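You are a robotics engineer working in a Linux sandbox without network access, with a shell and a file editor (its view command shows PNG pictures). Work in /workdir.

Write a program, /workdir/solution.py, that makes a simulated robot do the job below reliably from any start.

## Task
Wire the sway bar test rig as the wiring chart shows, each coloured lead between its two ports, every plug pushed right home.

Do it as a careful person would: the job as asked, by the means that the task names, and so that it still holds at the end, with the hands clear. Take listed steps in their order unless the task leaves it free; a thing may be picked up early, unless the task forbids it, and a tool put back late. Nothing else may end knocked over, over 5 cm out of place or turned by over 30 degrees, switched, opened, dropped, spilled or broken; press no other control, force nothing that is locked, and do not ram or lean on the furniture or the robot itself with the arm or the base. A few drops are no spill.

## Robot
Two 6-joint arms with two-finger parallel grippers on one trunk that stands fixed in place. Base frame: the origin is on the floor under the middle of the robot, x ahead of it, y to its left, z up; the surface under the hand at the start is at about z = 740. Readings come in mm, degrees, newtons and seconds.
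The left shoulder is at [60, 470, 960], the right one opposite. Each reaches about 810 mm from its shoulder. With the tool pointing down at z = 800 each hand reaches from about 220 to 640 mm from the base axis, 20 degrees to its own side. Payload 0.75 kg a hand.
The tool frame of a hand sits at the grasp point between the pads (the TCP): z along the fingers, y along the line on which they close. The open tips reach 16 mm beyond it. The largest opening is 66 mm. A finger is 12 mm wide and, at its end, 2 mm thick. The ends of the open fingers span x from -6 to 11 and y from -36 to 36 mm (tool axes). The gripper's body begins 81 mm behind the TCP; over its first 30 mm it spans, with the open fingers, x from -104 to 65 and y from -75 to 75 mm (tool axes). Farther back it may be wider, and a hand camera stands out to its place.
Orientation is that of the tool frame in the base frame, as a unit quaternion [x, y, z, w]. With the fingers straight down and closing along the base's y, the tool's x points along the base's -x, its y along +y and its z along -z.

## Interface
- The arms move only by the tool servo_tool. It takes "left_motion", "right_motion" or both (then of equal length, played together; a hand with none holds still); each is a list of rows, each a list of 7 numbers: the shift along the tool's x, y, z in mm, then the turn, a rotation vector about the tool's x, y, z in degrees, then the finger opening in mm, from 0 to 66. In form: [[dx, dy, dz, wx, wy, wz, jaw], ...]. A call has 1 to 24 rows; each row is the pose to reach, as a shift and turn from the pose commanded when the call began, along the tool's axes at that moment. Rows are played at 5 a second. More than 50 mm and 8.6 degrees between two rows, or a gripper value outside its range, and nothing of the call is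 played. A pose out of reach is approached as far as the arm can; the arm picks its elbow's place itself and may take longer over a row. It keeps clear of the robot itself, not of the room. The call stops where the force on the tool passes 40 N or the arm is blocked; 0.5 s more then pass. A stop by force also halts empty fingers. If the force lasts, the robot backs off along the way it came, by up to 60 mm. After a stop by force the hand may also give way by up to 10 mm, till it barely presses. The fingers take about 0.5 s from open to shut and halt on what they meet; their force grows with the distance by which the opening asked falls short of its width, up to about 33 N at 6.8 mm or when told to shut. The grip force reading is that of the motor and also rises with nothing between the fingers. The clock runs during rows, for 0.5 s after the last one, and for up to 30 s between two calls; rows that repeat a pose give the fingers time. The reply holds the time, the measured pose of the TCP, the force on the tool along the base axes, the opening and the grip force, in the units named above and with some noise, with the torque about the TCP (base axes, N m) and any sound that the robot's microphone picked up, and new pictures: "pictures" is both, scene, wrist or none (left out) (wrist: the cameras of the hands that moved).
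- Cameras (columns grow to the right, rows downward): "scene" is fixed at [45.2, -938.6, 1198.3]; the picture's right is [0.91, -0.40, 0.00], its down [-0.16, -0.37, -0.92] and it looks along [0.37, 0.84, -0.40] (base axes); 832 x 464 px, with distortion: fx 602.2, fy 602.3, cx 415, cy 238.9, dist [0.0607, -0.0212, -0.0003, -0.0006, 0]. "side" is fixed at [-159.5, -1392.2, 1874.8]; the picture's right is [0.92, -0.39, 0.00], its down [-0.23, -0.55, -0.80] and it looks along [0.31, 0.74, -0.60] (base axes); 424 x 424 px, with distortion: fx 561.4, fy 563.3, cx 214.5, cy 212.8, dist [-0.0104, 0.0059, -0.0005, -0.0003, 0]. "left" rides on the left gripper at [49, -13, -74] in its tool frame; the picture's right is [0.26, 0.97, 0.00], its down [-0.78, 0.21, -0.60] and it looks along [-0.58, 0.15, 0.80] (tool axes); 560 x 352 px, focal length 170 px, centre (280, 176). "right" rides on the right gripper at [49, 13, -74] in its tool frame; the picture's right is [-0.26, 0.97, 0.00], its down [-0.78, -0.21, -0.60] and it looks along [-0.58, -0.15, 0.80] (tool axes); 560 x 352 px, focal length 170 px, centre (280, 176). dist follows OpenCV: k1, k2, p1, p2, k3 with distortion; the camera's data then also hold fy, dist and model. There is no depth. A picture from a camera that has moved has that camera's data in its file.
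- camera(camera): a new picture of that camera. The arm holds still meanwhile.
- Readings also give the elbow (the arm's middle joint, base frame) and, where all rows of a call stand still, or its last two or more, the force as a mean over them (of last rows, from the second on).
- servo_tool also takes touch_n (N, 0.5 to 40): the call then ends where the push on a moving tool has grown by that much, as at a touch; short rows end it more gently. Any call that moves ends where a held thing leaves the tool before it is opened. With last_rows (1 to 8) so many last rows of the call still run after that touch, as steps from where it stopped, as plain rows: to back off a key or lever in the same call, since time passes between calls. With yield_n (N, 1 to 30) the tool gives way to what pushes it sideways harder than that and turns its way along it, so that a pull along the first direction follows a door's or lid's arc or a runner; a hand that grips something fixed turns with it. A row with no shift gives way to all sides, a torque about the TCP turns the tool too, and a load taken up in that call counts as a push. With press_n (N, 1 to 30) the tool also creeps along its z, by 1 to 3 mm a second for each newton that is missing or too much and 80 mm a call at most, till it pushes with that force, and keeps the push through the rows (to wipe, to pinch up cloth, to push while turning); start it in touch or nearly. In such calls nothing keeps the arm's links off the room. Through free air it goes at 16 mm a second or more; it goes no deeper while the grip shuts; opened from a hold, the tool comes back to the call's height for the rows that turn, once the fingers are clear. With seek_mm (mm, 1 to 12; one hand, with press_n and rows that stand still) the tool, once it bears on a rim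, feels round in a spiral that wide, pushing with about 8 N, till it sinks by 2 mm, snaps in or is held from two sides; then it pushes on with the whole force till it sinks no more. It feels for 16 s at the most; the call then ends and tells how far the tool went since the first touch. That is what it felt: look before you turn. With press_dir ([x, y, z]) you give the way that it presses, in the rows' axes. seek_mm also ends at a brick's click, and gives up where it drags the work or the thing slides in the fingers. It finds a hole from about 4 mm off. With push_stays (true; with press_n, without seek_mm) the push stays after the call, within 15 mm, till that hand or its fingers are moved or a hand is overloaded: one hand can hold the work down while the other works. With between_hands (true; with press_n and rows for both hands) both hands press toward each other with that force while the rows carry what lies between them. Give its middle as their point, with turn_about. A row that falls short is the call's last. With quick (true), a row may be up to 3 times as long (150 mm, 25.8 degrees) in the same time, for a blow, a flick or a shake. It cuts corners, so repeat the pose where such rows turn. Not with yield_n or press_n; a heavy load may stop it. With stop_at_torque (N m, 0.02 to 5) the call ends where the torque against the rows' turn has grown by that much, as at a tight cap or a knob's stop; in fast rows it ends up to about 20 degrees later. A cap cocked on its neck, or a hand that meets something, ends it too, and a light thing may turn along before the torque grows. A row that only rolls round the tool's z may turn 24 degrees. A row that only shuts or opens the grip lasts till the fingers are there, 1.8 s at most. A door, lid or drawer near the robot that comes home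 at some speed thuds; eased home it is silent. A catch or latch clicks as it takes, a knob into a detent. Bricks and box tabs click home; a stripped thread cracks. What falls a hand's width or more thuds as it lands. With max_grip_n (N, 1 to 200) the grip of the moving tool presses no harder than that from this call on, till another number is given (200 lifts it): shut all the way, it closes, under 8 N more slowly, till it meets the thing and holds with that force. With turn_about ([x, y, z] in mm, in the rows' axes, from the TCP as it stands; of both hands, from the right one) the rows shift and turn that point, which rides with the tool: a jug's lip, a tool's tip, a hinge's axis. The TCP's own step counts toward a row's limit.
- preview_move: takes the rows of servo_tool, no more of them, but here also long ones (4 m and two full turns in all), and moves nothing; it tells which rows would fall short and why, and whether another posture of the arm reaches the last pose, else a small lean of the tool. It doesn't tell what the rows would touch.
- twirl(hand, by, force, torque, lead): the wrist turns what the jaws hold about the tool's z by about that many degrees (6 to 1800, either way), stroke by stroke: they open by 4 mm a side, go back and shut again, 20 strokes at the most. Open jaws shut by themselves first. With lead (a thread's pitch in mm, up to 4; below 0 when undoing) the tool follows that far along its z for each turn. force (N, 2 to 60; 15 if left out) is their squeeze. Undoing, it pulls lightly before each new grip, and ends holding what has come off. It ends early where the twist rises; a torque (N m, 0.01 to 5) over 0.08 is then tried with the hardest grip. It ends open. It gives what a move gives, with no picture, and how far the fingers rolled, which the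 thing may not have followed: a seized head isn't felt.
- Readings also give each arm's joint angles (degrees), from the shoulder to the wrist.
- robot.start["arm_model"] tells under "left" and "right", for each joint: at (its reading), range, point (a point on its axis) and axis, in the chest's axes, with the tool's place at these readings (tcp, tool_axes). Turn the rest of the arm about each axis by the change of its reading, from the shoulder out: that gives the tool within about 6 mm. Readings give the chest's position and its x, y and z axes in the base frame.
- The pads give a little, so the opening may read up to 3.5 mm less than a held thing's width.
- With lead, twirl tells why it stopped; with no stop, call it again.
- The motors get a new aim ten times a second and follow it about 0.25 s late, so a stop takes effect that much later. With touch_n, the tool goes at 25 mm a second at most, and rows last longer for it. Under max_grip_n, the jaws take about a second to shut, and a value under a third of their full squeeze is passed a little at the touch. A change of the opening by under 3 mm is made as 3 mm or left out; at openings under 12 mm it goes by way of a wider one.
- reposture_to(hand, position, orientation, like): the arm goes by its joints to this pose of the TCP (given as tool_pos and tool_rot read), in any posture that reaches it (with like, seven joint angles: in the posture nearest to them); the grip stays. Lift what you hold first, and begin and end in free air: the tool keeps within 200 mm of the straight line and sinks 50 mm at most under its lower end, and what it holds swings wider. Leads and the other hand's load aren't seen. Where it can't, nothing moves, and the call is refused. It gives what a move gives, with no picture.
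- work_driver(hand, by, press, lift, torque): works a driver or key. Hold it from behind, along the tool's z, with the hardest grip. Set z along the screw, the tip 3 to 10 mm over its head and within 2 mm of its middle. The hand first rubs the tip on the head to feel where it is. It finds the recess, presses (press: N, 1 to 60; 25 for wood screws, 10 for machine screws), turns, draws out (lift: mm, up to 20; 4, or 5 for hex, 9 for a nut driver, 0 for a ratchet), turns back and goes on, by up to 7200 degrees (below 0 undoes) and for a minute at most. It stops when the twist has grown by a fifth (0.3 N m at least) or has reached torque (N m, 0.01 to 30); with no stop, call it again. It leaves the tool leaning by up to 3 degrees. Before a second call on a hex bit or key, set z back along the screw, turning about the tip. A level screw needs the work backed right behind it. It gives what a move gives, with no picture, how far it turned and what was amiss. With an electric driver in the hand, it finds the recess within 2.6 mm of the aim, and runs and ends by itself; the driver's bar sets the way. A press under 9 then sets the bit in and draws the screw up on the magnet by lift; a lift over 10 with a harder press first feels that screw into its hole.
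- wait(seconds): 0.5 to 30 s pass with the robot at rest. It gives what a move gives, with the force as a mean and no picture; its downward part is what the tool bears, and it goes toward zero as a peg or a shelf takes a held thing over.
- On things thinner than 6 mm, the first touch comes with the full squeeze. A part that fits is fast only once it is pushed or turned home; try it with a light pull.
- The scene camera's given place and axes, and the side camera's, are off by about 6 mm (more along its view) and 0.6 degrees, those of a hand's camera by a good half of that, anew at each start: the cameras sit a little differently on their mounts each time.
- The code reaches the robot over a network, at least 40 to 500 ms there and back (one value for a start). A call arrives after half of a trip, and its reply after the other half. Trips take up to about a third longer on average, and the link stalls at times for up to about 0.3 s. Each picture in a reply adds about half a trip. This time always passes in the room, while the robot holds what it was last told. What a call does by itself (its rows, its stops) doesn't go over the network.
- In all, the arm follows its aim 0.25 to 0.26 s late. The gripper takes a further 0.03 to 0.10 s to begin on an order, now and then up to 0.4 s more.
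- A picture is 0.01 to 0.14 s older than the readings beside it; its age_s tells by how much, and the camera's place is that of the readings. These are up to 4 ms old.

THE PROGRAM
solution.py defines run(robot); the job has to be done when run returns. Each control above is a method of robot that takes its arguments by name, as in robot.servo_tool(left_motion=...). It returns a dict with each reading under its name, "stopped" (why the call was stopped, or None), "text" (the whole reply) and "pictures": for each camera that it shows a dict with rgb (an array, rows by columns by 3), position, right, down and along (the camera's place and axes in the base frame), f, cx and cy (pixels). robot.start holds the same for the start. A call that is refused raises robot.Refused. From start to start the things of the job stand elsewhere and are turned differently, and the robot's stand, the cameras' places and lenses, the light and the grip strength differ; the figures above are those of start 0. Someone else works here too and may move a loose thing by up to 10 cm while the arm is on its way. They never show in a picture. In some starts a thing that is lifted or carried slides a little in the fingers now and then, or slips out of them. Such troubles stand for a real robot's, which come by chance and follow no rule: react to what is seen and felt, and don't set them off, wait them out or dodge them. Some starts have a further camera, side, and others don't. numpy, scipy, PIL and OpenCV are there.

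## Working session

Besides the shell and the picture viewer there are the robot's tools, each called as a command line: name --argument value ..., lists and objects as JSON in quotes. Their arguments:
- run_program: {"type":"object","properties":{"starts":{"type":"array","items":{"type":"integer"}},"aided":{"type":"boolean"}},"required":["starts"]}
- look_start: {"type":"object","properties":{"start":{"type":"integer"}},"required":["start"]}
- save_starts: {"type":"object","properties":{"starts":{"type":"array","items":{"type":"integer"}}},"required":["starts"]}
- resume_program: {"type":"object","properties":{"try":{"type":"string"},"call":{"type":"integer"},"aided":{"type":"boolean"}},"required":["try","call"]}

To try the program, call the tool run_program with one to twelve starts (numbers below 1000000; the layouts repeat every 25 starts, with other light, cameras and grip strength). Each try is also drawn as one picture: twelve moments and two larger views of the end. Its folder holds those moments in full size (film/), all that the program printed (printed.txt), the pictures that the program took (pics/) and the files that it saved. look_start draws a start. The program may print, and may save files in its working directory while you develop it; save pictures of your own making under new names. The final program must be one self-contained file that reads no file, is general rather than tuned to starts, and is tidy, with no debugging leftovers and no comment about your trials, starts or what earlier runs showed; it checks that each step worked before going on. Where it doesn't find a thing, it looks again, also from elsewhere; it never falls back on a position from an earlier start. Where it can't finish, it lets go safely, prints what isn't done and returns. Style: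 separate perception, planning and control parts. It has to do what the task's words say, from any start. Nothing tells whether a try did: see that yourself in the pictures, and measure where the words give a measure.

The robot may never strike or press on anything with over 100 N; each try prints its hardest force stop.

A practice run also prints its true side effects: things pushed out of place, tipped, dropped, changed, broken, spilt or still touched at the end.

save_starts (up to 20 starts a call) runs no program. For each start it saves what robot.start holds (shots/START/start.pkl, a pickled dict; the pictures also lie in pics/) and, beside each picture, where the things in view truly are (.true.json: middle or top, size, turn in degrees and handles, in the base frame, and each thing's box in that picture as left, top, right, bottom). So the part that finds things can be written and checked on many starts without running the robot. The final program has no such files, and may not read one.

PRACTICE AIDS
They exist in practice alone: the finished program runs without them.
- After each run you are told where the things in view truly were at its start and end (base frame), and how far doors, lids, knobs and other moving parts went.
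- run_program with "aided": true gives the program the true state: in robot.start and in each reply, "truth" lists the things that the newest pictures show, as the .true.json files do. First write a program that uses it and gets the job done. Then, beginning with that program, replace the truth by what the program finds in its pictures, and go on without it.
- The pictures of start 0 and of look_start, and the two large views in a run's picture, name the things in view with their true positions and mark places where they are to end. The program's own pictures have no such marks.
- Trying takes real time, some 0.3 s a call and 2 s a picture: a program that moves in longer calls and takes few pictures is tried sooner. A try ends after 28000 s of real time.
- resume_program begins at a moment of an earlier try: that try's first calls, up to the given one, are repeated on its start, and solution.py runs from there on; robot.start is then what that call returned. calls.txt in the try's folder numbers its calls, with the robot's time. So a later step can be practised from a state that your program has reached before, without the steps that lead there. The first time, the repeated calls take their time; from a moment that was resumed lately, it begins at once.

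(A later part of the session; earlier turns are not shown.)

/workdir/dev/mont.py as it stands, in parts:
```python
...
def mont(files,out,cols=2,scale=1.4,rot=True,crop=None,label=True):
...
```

View /workdir/pics/a.png

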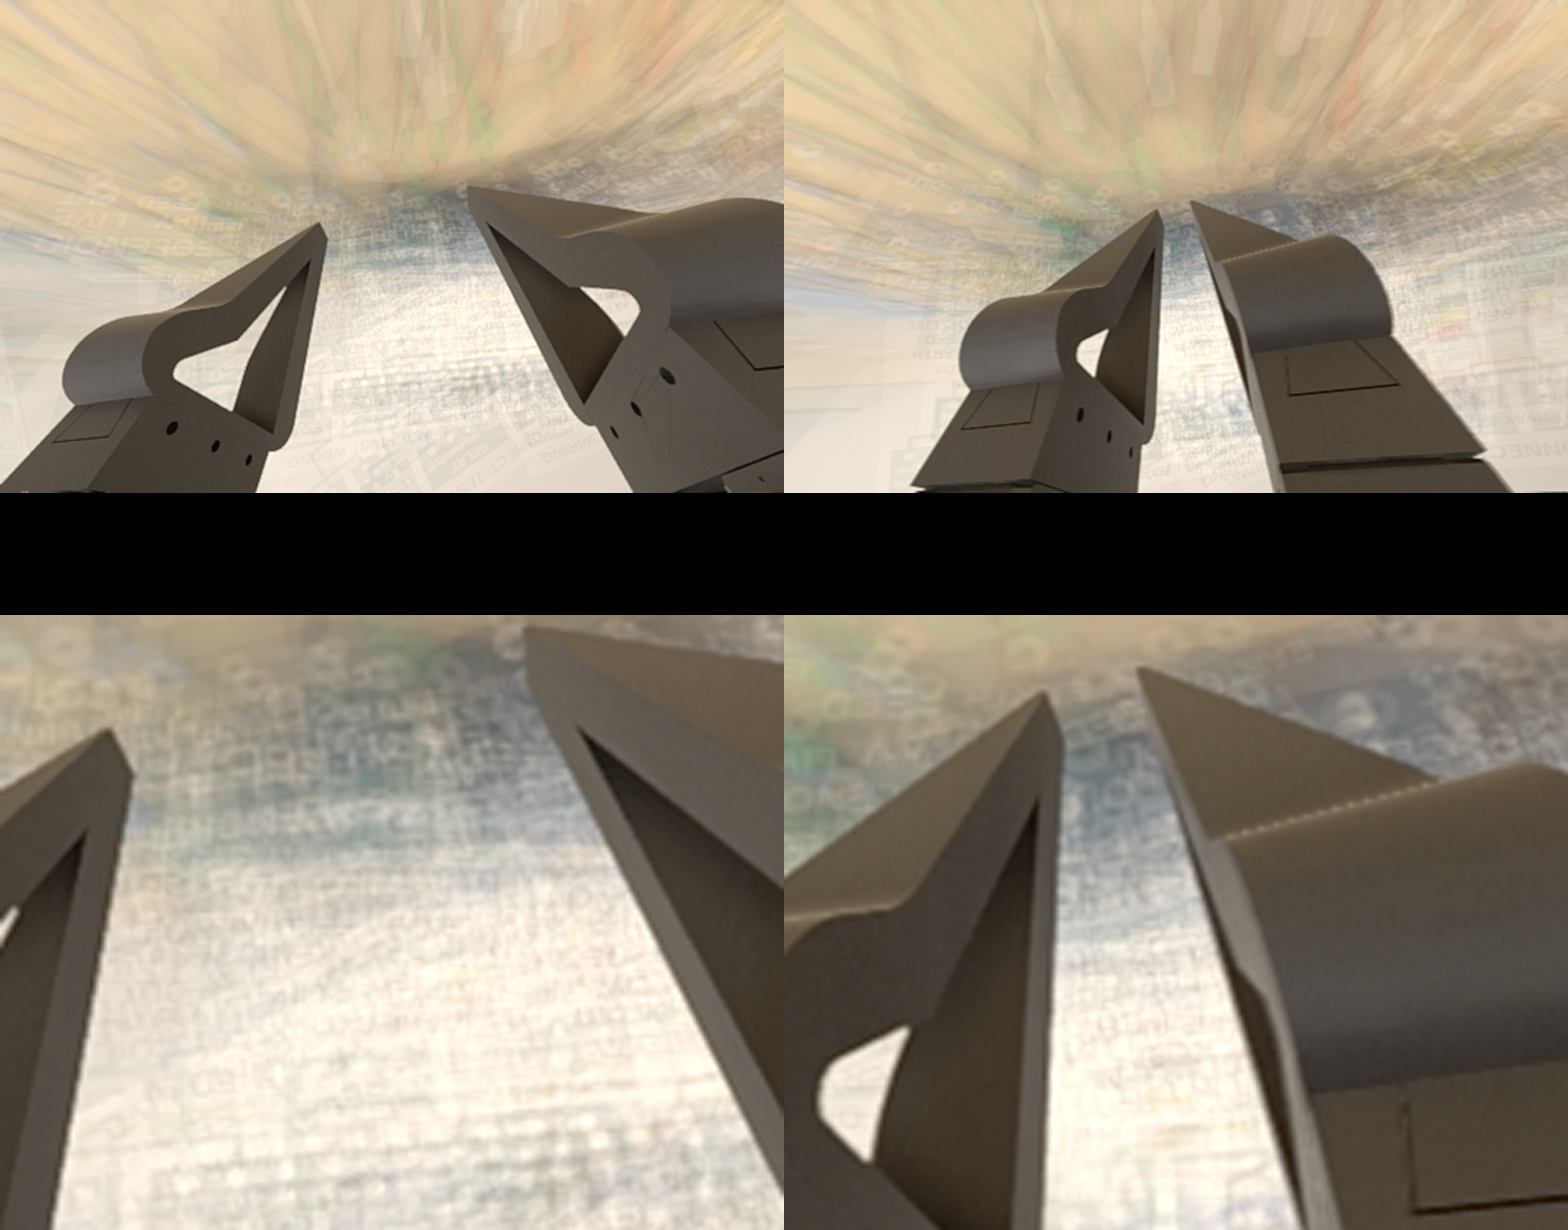

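```bash
cd /workdir; ls; ls dev; cat solution.py
```

```text
dev
pics
runs
shots
solution.py
start0
cal0.py
cal1.py
ctl0.py
ctl1.py
ctl2.py
mont.py
ov0.py
ring0.py
stiff.py
u.py
import numpy as np, pickle, time
from scipy.spatial.transform import Rotation as Rot
np.set_printoptions(suppress=True,precision=1,linewidth=200)
R0=np.diag([-1.,1,-1]); J=(0,1,3,4,5,6)
OFF=300-np.array([0,45,125,170,215,260,340,385,430,475,555,600.])
def ori(yaw,tilt,roll=0): return Rot.from_euler('ZXY',[yaw,roll,-tilt],degrees=True).as_matrix()@R0
def rv(w): return Rot.from_rotvec(w,degrees=True).as_matrix()
def lg(R): return Rot.from_matrix(R).as_rotvec(degrees=True)
LOG=[]
class Arm:
    def __init__(s,robot,side,model=None):
        s.r=robot; s.side=side; s.m=model or robot.start['arm_model'][side]; s.cal=np.array(CAL[side]); s.take(robot.start); s.cp=s.p.copy(); s.cR=s.R.copy(); s.jaw=66
    def fk(s,q):
        R=np.eye(3); t=np.array([0,0,960.]); tw=[]
        for k,a in zip(J,q):
            ax=R@s.m['axis'][k]; pt=R@s.m['point'][k]+t; tw.append((ax,pt))
            D=rv(ax*(a-s.m['at'][k])); R=D@R; t=D@(t-pt)+pt
        return R@s.m['tcp']+t,R@np.array(s.m['tool_axes']).T,tw
    def ik(s,p,R):
        q=s.q.copy()
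        for i in range(40):
            p1,R1,tw=s.fk(q); e=np.r_[p-p1,3*lg(R@R1.T)]
            A=np.array([np.r_[np.cross(a,p1-pt)*np.pi/180,3*a] for a,pt in tw]).T
            d=np.linalg.solve(A.T@A+.01*np.eye(6),A.T@e); q+=d*min(1,15/abs(d).max())
            if abs(e).max()<.01: break
        return q
    def take(s,rep):
        s.rep=rep; s.p=np.array(rep[s.side+'_tool_pos']); s.R=Rot.from_quat(rep[s.side+'_tool_rot']).as_matrix()
        s.F=np.array(rep[s.side+'_ft_force']); s.q=np.array(rep[s.side+'_joint angles'])[list(J)]
        p0,Ra,_=s.fk(s.q); p1,Rb,_=s.fk(s.q+s.cal[:6]); E=Rb@Ra.T
        s.tp=p1+E@(s.p-p0); s.tR=E@s.R
    def toread(s,p,R): return s.fk(s.ik(np.array(p,float),R)-s.cal[:6])[:2]
    def call(s,rows,tag='',**kw):
        rep=s.r.servo_tool(**{s.side+'_motion':[[float(v) for v in r] for r in rows]},**kw); s.take(rep)
        LOG.append(dict(tag=tag,side=s.side,cp=s.cp,cR=s.cR,rep=rep,tp=s.tp,tR=s.tR))
        print(len(LOG),tag,'t',rep['clock'],'true',s.tp,Rot.from_matrix(s.tR@R0).as_euler('ZXY',degrees=True),'lag',s.p-s.cp,lg(s.R@s.cR.T),'F',s.F,'gap',rep[s.side+'_finger_gap'],rep[s.side+'_grasp_force'],rep['stopped'] or '',*[l for l in rep['text'].split('\n') if not l.startswith(('left','right','chest','clock'))])
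        return rep
    def raw(s,p,R,jaw=None,step=40,astep=7,hold=0,**kw):
        s.jaw=s.jaw if jaw is None else jaw
        d=s.cR.T@(np.array(p,float)-s.cp); w=lg(s.cR.T@R)
        n=int(max(1,np.ceil(np.linalg.norm(d)/step),np.ceil(np.linalg.norm(w)/astep)))
        rows=[[*(d*k/n),*(w*k/n),s.jaw] for k in range(1,n+1)]
        s.cp=np.array(p,float); s.cR=R
        return s.call(rows+rows[-1:]*hold,**kw)
    def go(s,p,R,**kw): return s.raw(*s.toread(p,R),**kw)
    def fine(s,p,R,tol=.8,n=5,**kw):
        for i in range(n):
            e=np.array(p)-s.tp; w=lg(R@s.tR.T)
            if np.linalg.norm(e)<tol: break
            s.raw(s.cp+e,rv(w)@s.cR,tag='fine',**kw)
    def pic(s,tag=''):
        rep=s.r.camera(camera=s.side); LOG.append(dict(tag=tag,side=s.side,rep=rep,tp=s.tp,tR=s.tR)); print(len(LOG),'pic',tag)
def sockets(rig):
    c,s=np.cos(np.radians(rig[2])),np.sin(np.radians(rig[2]))
    return np.c_[rig[0]-s*OFF,rig[1]+c*OFF,np.full(12,rig[3])]
def save(): pickle.dump(LOG,open('log.pkl','wb'))
CAL=dict(left=[1.54, 0.37, -0.12, -3.07, -0.99, 5.38, 0.05, 0.15, 0.08, -1.32, 0.82, 3.78],right=[-0.06, 0.19, 0.25, -0.86, 0.52, -2.22, -0.23, -0.43, 0.1, 0.52, 0.63, -1.33]);RIG=[537.8, -102.02, -0.36, 772.0]
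KJ=np.array([1.45,5.5,4.1,1.27,2.4,0.25])
class Arm2(Arm):
    def __init__(s,*a,**k):
        super().__init__(*a,**k)
        s.bias=np.array([[-.15,-1.1,-.45,-.2,-.3,-.2],[.15,.35,.45,.2,.1,.2]])
    def take(s,rep):
        super().take(rep); s.q=s.ik(s.p,s.R)
        if rep.get('stopped') : s.cp=s.p.copy(); s.cR=s.R.copy()
    def step(s,p,R,force=None,learn=True,**kw):
        qt=s.ik(np.array(p,float),R)-s.cal[:6]; q0=s.q.copy(); d=qt-q0; qc=s.ik(s.cp,s.cR)
        eps=np.array([.02,.02,.02,.15,.05,.15]); up=(d>0).astype(int); j=np.arange(6)
        cmd=np.where(abs(d)>eps,qt+s.bias[up,j],qc)
        rep=s.raw(*s.fk(cmd)[:2],**kw)
        if learn and not rep['stopped']:
            m=abs(d)>eps
            s.bias[up[m],j[m]]+=0.7*((cmd-s.q)[m]-s.bias[up[m],j[m]])
        return rep
    def load(s,F,pt):
        p,R,tw=s.fk(s.q); return np.array([np.cross(a,pt-c)@F/1000 for a,c in tw])/KJ
CAL=dict(left=[1.58, 0.2, -0.18, -3.12, -0.92, 5.26, -0.01, 0.11, 0.03, -1.57, 0.62, 2.99],right=[-0.1, 0.0, 0.27, -0.83, 0.61, -2.14, -0.18, -0.47, 0.01, 0.31, 0.55, -3.03]);RIG=[537.83, -102.66, -0.44, 775.12]
def one(robot,R,c,yaw,k,roll):
    u=np.array([np.cos(np.radians(yaw)),np.sin(np.radians(yaw)),0]); c=np.array(c,float)
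    g=c-4*u; O=ori(yaw,20)
    tcp=g-O@[0,0,10]; tcp[2]=758
    R.go(tcp+[0,0,50],O,jaw=32,pictures='wrist',hold=1)
    for h in (12,4,0,0): R.step(tcp+[0,0,h],O,tag='down%d'%h)
    R.pic('down')
    R.raw(R.cp,R.cR,jaw=0,hold=3,pictures='wrist',tag='shut')
    tip=c+27.5*u; tip=R.tR.T@(tip-R.tp); tip[1]=0; ax=R.tR.T@u; print('tip',tip,'ax',ax)
    R.raw(R.cp+[-20,0,35],R.cR,pictures='wrist',tag='lift',hold=1)
    S=sockets(RIG)[k]; O=ori(RIG[2],np.degrees(np.arctan2(ax[2],-ax[0])),roll); n=np.array([1,0,0.])
    R.go(S-O@tip-25*n,O)
    T=S+[0,-1,1]-O@tip
    R.step(T-16*n,O,learn=False)
    for d in (10,6,3,1): R.step(T-d*n,O,tag='app')
    for d in (1,3,5):
        x0=R.tp[0]; R.step(T+d*n,O,tag='creep',learn=False); e=R.tp+R.tR@tip-S; print('   CREEP',e)
        if d-e[0]>1.2: break
    def push(F,off=(0,0,0),w=(0,0,0),**kw):
        e=R.tp+R.tR@tip-S; O2=rv(w)@O
        qc=R.ik(S+e+off+np.sign(F)*n-O2@tip,O2)-R.cal[:6]+R.load(F*n,S)
        R.raw(*R.fk(qc)[:2],tag='push%d'%F,step=8,hold=2,**kw);  print('   PUSH tip-S',R.tp+R.tR@tip-S,R.rep.get('right_mean force'))
    for F in (5,8,10,12,14,16,18,20): push(F)
    if (R.tp+R.tR@tip-S)[0]<7: return
    for off in ((0,10,0),(0,-10,0),(0,0,4),(0,0,-4)): push(20,off)
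    for w in ((0,5,0),(0,-5,0),(0,0,5),(0,0,-5),(8,0,0),(-8,0,0)): push(20,w=w)
    for F in (24,28,31,34,37): push(F,pictures='wrist')
    R.raw(R.p,R.R,tag='relax',step=12)
    R.raw(R.cp,R.cR,jaw=20,hold=2,pictures='wrist')
    R.raw(R.cp,R.cR,jaw=0,hold=2)
    rep=R.call([[0,0,0,0,0,0,0]]*12,press_n=30,press_dir=(R.R.T@n).tolist(),tag='press'); print(rep['text'][-400:]); print('   PUSH tip-S',R.tp+R.tR@tip-S)
    R.raw(R.cp,R.cR,jaw=20,hold=2,pictures='wrist')
    save()
def run(robot):
    L=Arm2(robot,'left'); R=Arm2(robot,'right')
    L.go([330,350,980],ori(0,20))
    one(robot,R,[485,-166,747.],-3,7,0)
```

```bash
cd /workdir/dev; for f in u.py ring0.py cal0.py cal1.py ctl1.py ctl2.py mont.py ov0.py; do echo "#### $f"; cat $f; done
```

```text
#### u.py
import numpy as np, cv2, pickle, json
def ray(p,uv):
    uv=np.asarray(uv,float).reshape(-1,2)
    K=np.array([[p['f'],0,p['cx']],[0,p.get('fy',p['f']),p['cy']],[0,0,1]])
    n=cv2.undistortPoints(uv[:,None],K,np.asarray(p.get('dist',np.zeros(5)),float))[:,0]
    R=np.array([p['right'],p['down'],p['along']]).T
    return np.c_[n,np.ones(len(n))]@R.T
def onz(p,uv,z):
    d=ray(p,uv); o=np.asarray(p['position'])
    return o+d*((z-o[2])/d[:,2])[:,None]
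def onx(p,uv,x):
    d=ray(p,uv); o=np.asarray(p['position'])
    return o+d*((x-o[0])/d[:,0])[:,None]
def start(i): return pickle.load(open(f'/workdir/shots/{i}/start.pkl','rb'))
#### ring0.py
from u import *
import glob
np.set_printoptions(suppress=True,precision=2,linewidth=200)
def loadpic(f):
    p=json.load(open(f[:-4]+'.json')); p={k:(np.array(v) if isinstance(v,list) else v) for k,v in p.items()}
    p['rgb']=cv2.imread(f)[:,:,::-1].copy(); return p
def proj(p,X):
    X=np.asarray(X,float); R=np.array([p['right'],p['down'],p['along']])
    c=(X-p['position'])@R.T; z=np.maximum(c[...,2],1e-3)
    x=c[...,0]/z; y=c[...,1]/z
    if 'dist' in p:
        k1,k2,p1,p2,k3=p['dist']; r2=x*x+y*y; k=1+k1*r2+k2*r2*r2+k3*r2**3
        x,y=x*k+2*p1*x*y+p2*(r2+2*x*x),y*k+p1*(r2+2*y*y)+2*p2*x*y
    return np.stack([p['f']*x+p['cx'],p.get('fy',p['f'])*y+p['cy']],-1)
def rect(p,x,y0=300,y1=-500,z0=830,z1=720,s=0.5):
    Y,Z=np.meshgrid(np.arange(y0,y1,-s),np.arange(z0,z1,-s))
    uv=proj(p,np.stack([np.full_like(Y,x),Y,Z],-1)).astype(np.float32)
    return cv2.remap(p['rgb'],uv[...,0],uv[...,1],cv2.INTER_CUBIC)
if __name__=='__main__':
    d='/workdir/runs/002_start0/pics/'
    ims=[rect(loadpic(d+n+'.png'),555) for n in ['000_scene','002_left','003_left','006_left','018_right','019_right','020_right']]
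    cv2.imwrite('/workdir/pics/a.png',np.vstack(ims)[:,:,::-1])
#### cal0.py
from ring0 import *
from scipy.spatial.transform import Rotation as Rot
from scipy.optimize import least_squares
from scipy import ndimage as ndi
import itertools, sys
OFF=300-np.array([0,45,125,170,215,260,340,385,430,475,555,600.])
def ringtpl(s,blur):
    n=int(12/s); y,x=np.mgrid[-n:n+1,-n:n+1]*s; r=np.hypot(x,y)
    t=np.clip((8-r)/s+.5,0,1)*np.clip((r-2.7)/s+.5,0,1)
    return cv2.GaussianBlur(t.astype(np.float32),(0,0),blur/s)
def rings(p,x=555,s=0.7,thr=0.72):
    y0,z0=380,860
    im=rect(p,x,y0,-550,z0,690,s).astype(np.float32).min(2)
    t=ringtpl(s,0.9); n=t.shape[0]//2
    best=None
    sc=cv2.matchTemplate(im,t,cv2.TM_CCOEFF_NORMED)
    mx=ndi.maximum_filter(sc,15); out=[]
    for i,j in zip(*np.nonzero((sc==mx)&(sc>thr))):
        if i==0 or j==0 or i==sc.shape[0]-1 or j==sc.shape[1]-1: continue
        if im[i:i+2*n+1,j:j+2*n+1].std()<10: continue
        a,b,c=sc[i-1:i+2,j]; di=.5*(a-c)/(a-2*b+c); a,b,c=sc[i,j-1:j+2]; dj=.5*(a-c)/(a-2*b+c)
        X=np.array([x,y0-(j+n+dj)*s,z0-(i+n+di)*s]); uv=proj(p,X)
        if 8<uv[0]<p['rgb'].shape[1]-8 and 8<uv[1]<p['rgb'].shape[0]-8: out.append((*uv,X[1],X[2],sc[i,j]))
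    return np.array(out).reshape(-1,5)
def twists(model,q,chest):
    R=np.eye(3); t=np.zeros(3); out=[]
    for k in (0,1,3,4,5,6):
        a=R@np.array(model['axis'][k]); pt=R@np.array(model['point'][k])+t
        out.append((a,pt+chest))
        D=Rot.from_rotvec(a*np.radians(q[k]-model['at'][k])).as_matrix()
        R=D@R; t=D@(t-pt)+pt
    return out
if __name__=='__main__':
  for run in sys.argv[1:]:
    log=pickle.load(open(f'/workdir/runs/{run}/log.pkl','rb')); st=log[0]['rep']
    print(run,'scene',rings(st['pictures']['scene'],thr=0.6)[:,2:].round(1).tolist())
    for e in log[1:]:
        if e['rep'].get('pictures'):
            p=e['rep']['pictures'][e['side']]; e['rings']=rings(p)
    for e in log[2:8]+log[28:34]: print(sorted([tuple(r) for r in e['rings'][:,2:].round(2).tolist()],reverse=True))
    pickle.dump(log,open(f'/workdir/runs/{run}/log2.pkl','wb'))
#### cal1.py
from cal0 import *
NOM=OFF-95
def assoc(r,ycam):
    if len(r)<3: return []
    best=[]
    for a,b in itertools.combinations(range(len(r)),2):
        if abs(r[a,2]-r[b,2])<30: continue
        k=(r[b,3]-r[a,3])/(r[b,2]-r[a,2])
        if abs(k)>0.16: continue
        inl=np.nonzero(abs(r[:,3]-r[a,3]-k*(r[:,2]-r[a,2]))<1.5)[0]
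        if len(inl)>len(best): best=inl
    if len(best)<3: return []
    r=r[best]; r=r[np.argsort(-r[:,2])]; y=r[:,2]-ycam; out=None
    for c in itertools.combinations(range(12),len(r)):
        u=NOM[list(c)]-ycam
        A=np.c_[u,np.ones(len(u)),-u*y]; A=np.vstack([A,[0,0,300]]); 
        s=np.linalg.lstsq(A,np.r_[y,0],rcond=None)[0]
        res=y-(s[0]*u+s[1])/(1+s[2]*u)
        cost=(res**2).sum()+((s[0]-1)/.1)**2+(s[1]/12)**2+(s[2]/4e-4)**2
        if out is None or cost<out[0]: out=(cost,c)
    return [(k,r[i,:2]) for i,k in enumerate(out[1])] if out[0]<25 else []
def load(run):
    log=pickle.load(open(f'/workdir/runs/{run}/log2.pkl','rb')); st=log[0]['rep']; V=[]
    for e in log[1:]:
        if 'rings' not in e: continue
        s=e['side']; rep=e['rep']; p=rep['pictures'][s]
        m=assoc(e['rings'],p['position'][1])
        if not m: continue
        V.append(dict(side=s,p=p,k=np.array([a for a,b in m]),uv=np.array([b for a,b in m]),q=np.array(rep[s+'_joint angles']),
          tw=twists(st['arm_model'][s],rep[s+'_joint angles'],np.array(rep['chest position'])),tp=np.array(rep[s+'_tool_pos']),tR=Rot.from_quat(rep[s+'_tool_rot']).as_matrix(),F=np.array(rep[s+'_ft_force']),e=e))
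    return V
def sockets(rig,off=OFF):
    c,s=np.cos(np.radians(rig[2])),np.sin(np.radians(rig[2]))
    return np.c_[rig[0]-s*off,rig[1]+c*off,np.full(12,rig[3])]
def truepose(v,a):
    # a: 6 joints, 3 tool rot, 3 tool shift, 2 gravity, 3 base rot, 3 base shift
    R=np.eye(3); t=np.zeros(3); dq=a[:6].copy()
    for j,g in ((1,a[12]),(2,a[13])):
        ax,pt=v['tw'][j]; dq[j]+=g*np.cross(v['tp']-pt,[0,0,-1])@ax/500
    for (ax,pt),d in zip(v['tw'],dq):
        D=Rot.from_rotvec(ax*np.radians(d)).as_matrix(); t=R@(pt-D@pt)+t; R=R@D
    B=Rot.from_rotvec(a[14:17],degrees=True).as_matrix(); t=B@(t-v['tw'][1][1])+v['tw'][1][1]+a[17:20]; R=B@R
    p=v['p']; C=np.array([p['right'],p['down'],p['along']]).T
    M=Rot.from_rotvec(v['tR']@a[6:9],degrees=True).as_matrix()
    pos=R@(p['position']+v['tR']@a[9:12])+t; C=R@M@C
    return dict(p,position=pos,right=C[:,0],down=C[:,1],along=C[:,2]),R@v['tp']+t,R
def fit(V,sig,free_geom=False):
    n=20
    def res(x):
        rig=x[:4]; off=OFF if not free_geom else 300-np.cumsum([0,45,x[4],45,45,45,x[4],45,45,45,x[4],45])
        S=sockets(rig,off-off.mean()); out=[]
        for v in V:
            a=x[5:5+n] if v['side']=='left' else x[5+n:]
            out.append((proj(truepose(v,a*sig)[0],S[v['k']])-v['uv']).ravel()/0.2)
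        return np.r_[np.concatenate(out),x[5:],(x[4]-80)/5,(x[3]-772)/.01]
    x=np.r_[550,-95,0,772,80,np.zeros(2*n)]
    r=least_squares(res,x,loss='soft_l1',max_nfev=40)
    e=r.fun[:-2*n-2]*.2
    print(' rms',np.sqrt((e**2).mean()).round(3),'med',np.median(abs(e)).round(3),'rig',r.x[:5])
    print('  L',r.x[5:5+n]*sig); print('  R',r.x[5+n:]*sig)
    return r.x
if __name__=='__main__':
  for run in sys.argv[1:]:
    V=load(run); print(run,len(V))
    e=1e-6
    fit(V,np.array([3]*6+[.4]*3+[3]*3+[e,e]+[e]*6),True)
    fit(V,np.array([e]*6+[4]*3+[6]*3+[e,e]+[e]*6),True)
    sig=np.array([3]*6+[4]*3+[6]*3+[2,2]+[1]*3+[3]*3)
    x=fit(V,sig,True)
#### ctl1.py
import numpy as np, pickle, time
from scipy.spatial.transform import Rotation as Rot
np.set_printoptions(suppress=True,precision=1,linewidth=200)
R0=np.diag([-1.,1,-1]); J=(0,1,3,4,5,6)
OFF=300-np.array([0,45,125,170,215,260,340,385,430,475,555,600.])
def ori(yaw,tilt,roll=0): return Rot.from_euler('ZXY',[yaw,roll,-tilt],degrees=True).as_matrix()@R0
def rv(w): return Rot.from_rotvec(w,degrees=True).as_matrix()
def lg(R): return Rot.from_matrix(R).as_rotvec(degrees=True)
LOG=[]
class Arm:
    def __init__(s,robot,side,model=None):
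        s.r=robot; s.side=side; s.m=model or robot.start['arm_model'][side]; s.cal=np.array(CAL[side]); s.take(robot.start); s.cp=s.p.copy(); s.cR=s.R.copy(); s.jaw=66
    def fk(s,q):
        R=np.eye(3); t=np.array([0,0,960.]); tw=[]
        for k,a in zip(J,q):
            ax=R@s.m['axis'][k]; pt=R@s.m['point'][k]+t; tw.append((ax,pt))
            D=rv(ax*(a-s.m['at'][k])); R=D@R; t=D@(t-pt)+pt
        return R@s.m['tcp']+t,R@np.array(s.m['tool_axes']).T,tw
    def ik(s,p,R):
        q=s.q.copy()
        for i in range(40):
            p1,R1,tw=s.fk(q); e=np.r_[p-p1,3*lg(R@R1.T)]
            A=np.array([np.r_[np.cross(a,p1-pt)*np.pi/180,3*a] for a,pt in tw]).T
            d=np.linalg.solve(A.T@A+.01*np.eye(6),A.T@e); q+=d*min(1,15/abs(d).max())
            if abs(e).max()<.01: break
        return q
    def take(s,rep):
        s.rep=rep; s.p=np.array(rep[s.side+'_tool_pos']); s.R=Rot.from_quat(rep[s.side+'_tool_rot']).as_matrix()
        s.F=np.array(rep[s.side+'_ft_force']); s.q=np.array(rep[s.side+'_joint angles'])[list(J)]
        p0,Ra,_=s.fk(s.q); p1,Rb,_=s.fk(s.q+s.cal[:6]); E=Rb@Ra.T
        s.tp=p1+E@(s.p-p0); s.tR=E@s.R
    def toread(s,p,R): return s.fk(s.ik(np.array(p,float),R)-s.cal[:6])[:2]
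    def call(s,rows,tag='',**kw):
        rep=s.r.servo_tool(**{s.side+'_motion':[[float(v) for v in r] for r in rows]},**kw); s.take(rep)
        LOG.append(dict(tag=tag,side=s.side,cp=s.cp,cR=s.cR,rep=rep,tp=s.tp,tR=s.tR))
        print(len(LOG),tag,'t',rep['clock'],'true',s.tp,Rot.from_matrix(s.tR@R0).as_euler('ZXY',degrees=True),'lag',s.p-s.cp,lg(s.R@s.cR.T),'F',s.F,'gap',rep[s.side+'_finger_gap'],rep[s.side+'_grasp_force'],rep['stopped'] or '',*[l for l in rep['text'].split('\n') if not l.startswith(('left','right','chest','clock'))])
        return rep
    def raw(s,p,R,jaw=None,step=40,astep=7,hold=0,**kw):
        s.jaw=s.jaw if jaw is None else jaw
        d=s.cR.T@(np.array(p,float)-s.cp); w=lg(s.cR.T@R)
        n=int(max(1,np.ceil(np.linalg.norm(d)/step),np.ceil(np.linalg.norm(w)/astep)))
        rows=[[*(d*k/n),*(w*k/n),s.jaw] for k in range(1,n+1)]
        s.cp=np.array(p,float); s.cR=R
        return s.call(rows+rows[-1:]*hold,**kw)
    def go(s,p,R,**kw): return s.raw(*s.toread(p,R),**kw)
    def fine(s,p,R,tol=.8,n=5,**kw):
        for i in range(n):
            e=np.array(p)-s.tp; w=lg(R@s.tR.T)
            if np.linalg.norm(e)<tol: break
            s.raw(s.cp+e,rv(w)@s.cR,tag='fine',**kw)
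    def pic(s,tag=''):
        rep=s.r.camera(camera=s.side); LOG.append(dict(tag=tag,side=s.side,rep=rep,tp=s.tp,tR=s.tR)); print(len(LOG),'pic',tag)
def sockets(rig):
    c,s=np.cos(np.radians(rig[2])),np.sin(np.radians(rig[2]))
    return np.c_[rig[0]-s*OFF,rig[1]+c*OFF,np.full(12,rig[3])]
def save(): pickle.dump(LOG,open('log.pkl','wb'))
CAL=dict(left=[1.54, 0.37, -0.12, -3.07, -0.99, 5.38, 0.05, 0.15, 0.08, -1.32, 0.82, 3.78],right=[-0.06, 0.19, 0.25, -0.86, 0.52, -2.22, -0.23, -0.43, 0.1, 0.52, 0.63, -1.33]);RIG=[537.8, -102.02, -0.36, 772.0]
#### ctl2.py
KJ=np.array([1.45,5.5,4.1,1.27,2.4,0.25])
class Arm2(Arm):
    def __init__(s,*a,**k):
        super().__init__(*a,**k)
        s.bias=np.array([[-.15,-1.1,-.45,-.2,-.3,-.2],[.15,.35,.45,.2,.1,.2]])
    def take(s,rep):
        super().take(rep); s.q=s.ik(s.p,s.R)
        if rep.get('stopped') : s.cp=s.p.copy(); s.cR=s.R.copy()
    def step(s,p,R,force=None,learn=True,**kw):
        qt=s.ik(np.array(p,float),R)-s.cal[:6]; q0=s.q.copy(); d=qt-q0; qc=s.ik(s.cp,s.cR)
        eps=np.array([.02,.02,.02,.15,.05,.15]); up=(d>0).astype(int); j=np.arange(6)
        cmd=np.where(abs(d)>eps,qt+s.bias[up,j],qc)
        rep=s.raw(*s.fk(cmd)[:2],**kw)
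        if learn and not rep['stopped']:
            m=abs(d)>eps
            s.bias[up[m],j[m]]+=0.7*((cmd-s.q)[m]-s.bias[up[m],j[m]])
        return rep
    def load(s,F,pt):
        p,R,tw=s.fk(s.q); return np.array([np.cross(a,pt-c)@F/1000 for a,c in tw])/KJ
#### mont.py
import cv2, numpy as np, sys, os
def mont(files,out,cols=2,scale=1.4,rot=True,crop=None,label=True):
    ims=[]
    for f in files:
        im=cv2.imread(f) if isinstance(f,str) else f
        if crop: im=im[crop[1]:crop[3],crop[0]:crop[2]]
        if rot: im=im[::-1,::-1]
        im=cv2.resize(im,None,fx=scale,fy=scale,interpolation=cv2.INTER_CUBIC)
        if label and isinstance(f,str): cv2.putText(im,os.path.basename(f)[:-4],(4,14),0,0.5,(255,0,255),1)
        ims.append(im)
    h=max(i.shape[0] for i in ims); w=max(i.shape[1] for i in ims)
    ims=[cv2.copyMakeBorder(i,0,h-i.shape[0],0,w-i.shape[1],0) for i in ims]
    while len(ims)%cols: ims.append(np.zeros_like(ims[0]))
    cv2.imwrite(out,np.vstack([np.hstack(ims[j:j+cols]) for j in range(0,len(ims),cols)]))
#### ov0.py
from cal1 import *
from mont import mont
CAL=dict(left=[1.58, 0.2, -0.18, -3.12, -0.92, 5.26, -0.01, 0.11, 0.03, -1.57, 0.62, 2.99],right=[-0.1, 0.0, 0.27, -0.83, 0.61, -2.14, -0.18, -0.47, 0.01, 0.31, 0.55, -3.03]);RIG=[537.83, -102.66, -0.44, 775.12]
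def view(rep,s,st):
    v=dict(p=rep['pictures'][s],tw=twists(st['arm_model'][s],rep[s+'_joint angles'],np.array([0,0,960.])),tp=np.array(rep[s+'_tool_pos']),tR=Rot.from_quat(rep[s+'_tool_rot']).as_matrix())
    return truepose(v,np.r_[CAL[s],np.zeros(8)])[0]
def top(p,c,yaw,z=None,s=0.15,L=55,W=18,vert=False):
    u=np.array([np.cos(np.radians(yaw)),np.sin(np.radians(yaw)),0]); v=np.array([-u[1],u[0],0]) if not vert else np.array([0,0,1.])
    A,B=np.meshgrid(np.arange(-L,L*.7,s),np.arange(W,-W,-s)); X=np.array(c)+A[...,None]*u+B[...,None]*v
    uv=proj(p,X).astype(np.float32); im=cv2.remap(p['rgb'],uv[...,0],uv[...,1],cv2.INTER_CUBIC)[:,:,::-1].copy()
    for a in range(-50,40,10): cv2.line(im,(int((a+L)/s),0),(int((a+L)/s),15 if a else 40),(255,0,255),1)
    for b in (-7,0,7): cv2.line(im,(0,int((W-b)/s)),(20,int((W-b)/s)),(255,0,255),1)
    return im
if __name__=='__main__':
    st=start(1); log=pickle.load(open('/workdir/runs/007_start1/log.pkl','rb'))
    es=[e for e in log if e['side']=='right' and e['rep'].get('pictures')][-3:]
    ims=[]
    for e in es:
        p=view(e['rep'],'right',st); print(p['position'])
        ims+= [top(p,[483,-221,747],1),top(p,[520.5,-185,775],0)]
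    ims+=[top(p,[483,-221,754],1),top(p,[520.5,-185,782],0)]
    mont(ims,'/workdir/pics/a.png',cols=2,scale=1,rot=False)
```

View /workdir/start0/pics/000_scene.png

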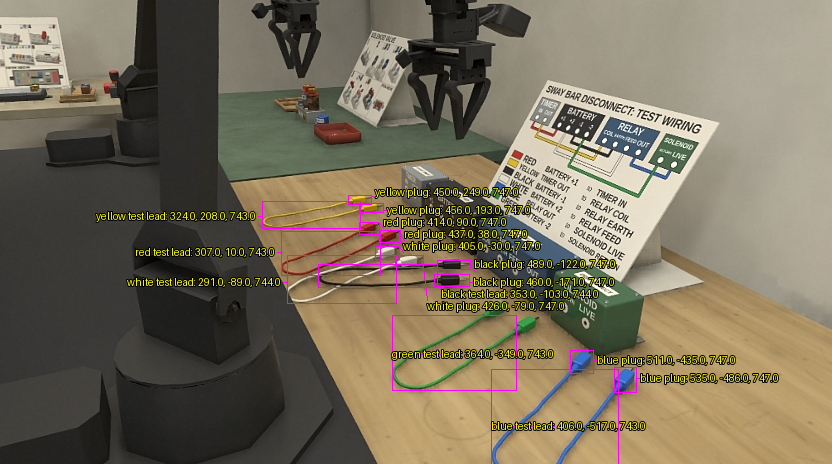

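```bash
cd /workdir; ls runs runs/003_start1/pics runs/007_start1/pics shots/3 shots/3/pics; cat shots/3/pics/*scene*.true.json | head -c 2500; ls shots/*/pics | grep -c side
```

```text
runs:
002_start0
003_start0
003_start1
003_start2
004_start1
005_start1
006_start1
007_start1
008_start1
009_start1

runs/003_start1/pics:
000_left.json
000_left.png
000_right.json
000_right.png
000_scene.json
000_scene.png
000_side.json
000_side.png
002_left.json
002_left.png
003_left.json
003_left.png
005_left.json
005_left.png
006_left.json
006_left.png
007_left.json
007_left.png
009_left.json
009_left.png
010_left.json
010_left.png
011_left.json
011_left.png
013_left.json
013_left.png
014_left.json
014_left.png
015_left.json
015_left.png
017_left.json
017_left.png
018_left.json
018_left.png
019_left.json
019_left.png
021_left.json
021_left.png
022_left.json
022_left.png
023_left.json
023_left.png
025_left.json
025_left.png
026_left.json
026_left.png
027_left.json
027_left.png
029_left.json
029_left.png
030_left.json
030_left.png
031_left.json
031_left.png
033_left.json
033_left.png
034_left.json
034_left.png
037_right.json
037_right.png
038_right.json
038_right.png
039_right.json
039_right.png
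041_right.json
041_right.png
042_right.json
042_right.png
043_right.json
043_right.png
045_right.json
045_right.png
046_right.json
046_right.png
047_right.json
047_right.png
049_right.json
049_right.png
050_right.json
050_right.png
051_right.json
051_right.png
053_right.json
053_right.png
054_right.json
054_right.png
055_right.json
055_right.png
057_right.json
057_right.png
058_right.json
058_right.png
059_right.json
059_right.png
061_right.json
061_right.png
062_right.json
062_right.png
063_right.json
063_right.png
065_right.json
065_right.png
066_right.json
066_right.png
068_right.json
068_right.png
069_right.json
069_right.png

runs/007_start1/pics:
000_left.json
000_left.png
000_right.json
000_right.png
000_scene.json
000_scene.png
000_side.json
000_side.png
002_right.json
002_right.png
008_right.json
008_right.png
009_right.json
009_right.png
011_right.json
011_right.png
018_right.json
018_right.png
019_right.json
019_right.png
020_right.json
020_right.png
021_right.json
021_right.png
023_right.json
023_right.png
024_right.json
024_right.png
025_right.json
025_right.png
026_right.json
026_right.png
028_right.json
028_right.png
029_right.json
029_right.png
030_right.json
030_right.png
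031_right.json
031_right.png
033_right.json
033_right.png
034_right.json
034_right.png
034_scene.json
034_scene.png
036_right.json
036_right.png
036_scene.json
036_scene.png
037_right.json
037_right.png
038_right.json
038_right.png
042_left.json
042_left.png
048_left.json
048_left.png
049_left.json
049_left.png
051_left.json
051_left.png
058_left.json
058_left.png
059_left.json
059_left.png
060_left.json
060_left.png
062_left.json
062_left.png
063_left.json
063_left.png
064_left.json
064_left.png
065_left.json
065_left.png
067_left.json
067_left.png
068_left.json
068_left.png
069_left.json
069_left.png
070_left.json
070_left.png
072_left.json
072_left.png
073_left.json
073_left.png
074_left.json
074_left.png
074_scene.json
074_scene.png
076_left.json
076_left.png
076_scene.json
076_scene.png

shots/3:
pics
start.pkl

shots/3/pics:
000_left.json
000_left.png
000_left.true.json
000_right.json
000_right.png
000_right.true.json
000_scene.json
000_scene.png
000_scene.true.json
000_side.json
000_side.png
000_side.true.json
{"time_s": 0.0, "things": [{"name": "red test lead", "centre": [360.0, 5.0, 743.0], "corners": [[275.0, -9.0, 742.0], [295.0, -49.0, 742.0], [465.0, 24.0, 747.0], [441.0, 75.0, 747.0]], "top_z": 747.0, "box": [317, 215, 423, 263]}, {"name": "red plug", "centre": [465.0, 86.0, 747.0], "size": [14.0, 14.0, 56.0], "yaw": -65.0, "tilt": 90, "foot_top_z": [740.0, 754.0], "box": [400, 206, 422, 218]}, {"name": "red plug", "centre": [489.0, 35.0, 747.0], "size": [14.0, 14.0, 56.0], "yaw": -65.0, "tilt": 90, "foot_top_z": [740.0, 754.0], "box": [422, 215, 445, 228]}, {"name": "yellow test lead", "centre": [368.0, 304.0, 743.0], "corners": [[287.0, 303.0, 742.0], [459.0, 247.0, 747.0], [475.0, 301.0, 747.0], [300.0, 352.0, 742.0]], "top_z": 747.0, "box": [287, 173, 382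, 188]}, {"name": "yellow plug", "centre": [501.0, 293.0, 747.0], "size": [14.0, 14.0, 56.0], "yaw": -107.0, "tilt": 90, "foot_top_z": [740.0, 754.0], "box": [382, 169, 408, 178]}, {"name": "yellow plug", "centre": [485.0, 239.0, 747.0], "size": [14.0, 14.0, 56.0], "yaw": -107.0, "tilt": 90, "foot_top_z": [740.0, 754.0], "box": [382, 179, 409, 187]}, {"name": "black test lead", "centre": [359.0, -123.0, 744.0], "corners": [[278.0, -102.0, 747.0], [435.0, -196.0, 747.0], [463.0, -147.0, 747.0], [303.0, -67.0, 745.0]], "top_z": 747.0, "box": [329, 262, 460, 290]}, {"name": "black plug", "centre": [487.0, -160.0, 747.0], "size": [14.0, 14.0, 56.0], "yaw": -118.0, "tilt": 90, "foot_top_z": [740.0, 754.0], "box": [460, 265, 498, 277]}, {"name": "black plug", "centre": [459.0, -209.0, 747.0], "size": [14.0, 14.0, 56.0], "yaw": -118.0, "tilt": 90, "foot_top_z": [740.0, 754.0], "box": [456, 283, 497, 297]}, {"name": "white test lead", "centre": [331.0, -90.0, 743.0], "corners": [[252.0, -85.0, 742.0], [256.0, -127.0, 742.0], [437.0, -95.0, 748.0], [426.0, -43.0, 747.0]], "top_z": 748.0, "box": [309, 244, 433, 291]}, {"name": "white plug", "centre": [452.0, -38.0, 747.0], "size": [14.0, 14.0, 56.0], "yaw": -78.0, "tilt": 90, "foot_top_z": [740.0, 754.0], "box": [413, 235, 443, 248]}, {"name": "white plug", "centre": [464.0, -90.0, 747.0], "size": [14.0, 14.0, 56.0], "yaw": -80.0, "tilt": 88, "foot_top_z": [740.0, 755.0], "box": [432, 246, 463, 260]}, {"name": "blue test lead", "centre": [371.0, -357.0, 744.0], "corners": [[294.0, -333.0, 742.0], [441.0, -438.0, 747.0], [471.0, -394.0, 747.0], [316.0, -292.0, 742.0]], "top_z": 747.0, "box": [386, 341, 552, 394]}, {"name": "blue plug", "centre": [494.0, -408.0, 36
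```

```bash
cd /workdir/dev; python -c "
from mont import mont
d='/workdir/runs/007_start1/pics/'
mont([d+n+'.png' for n in ['002_right','008_right','009_right','011_right','018_right','034_right']],'/workdir/pics/a.png',cols=2,scale=1.6)
d='/workdir/runs/003_start2/pics/'
mont([d+n+'.png' for n in ['002_left','006_left','013_left','037_right','043_right','055_right']],'/workdir/pics/b.png',cols=2,scale=1.6)
"
```

```text
(no output)
```

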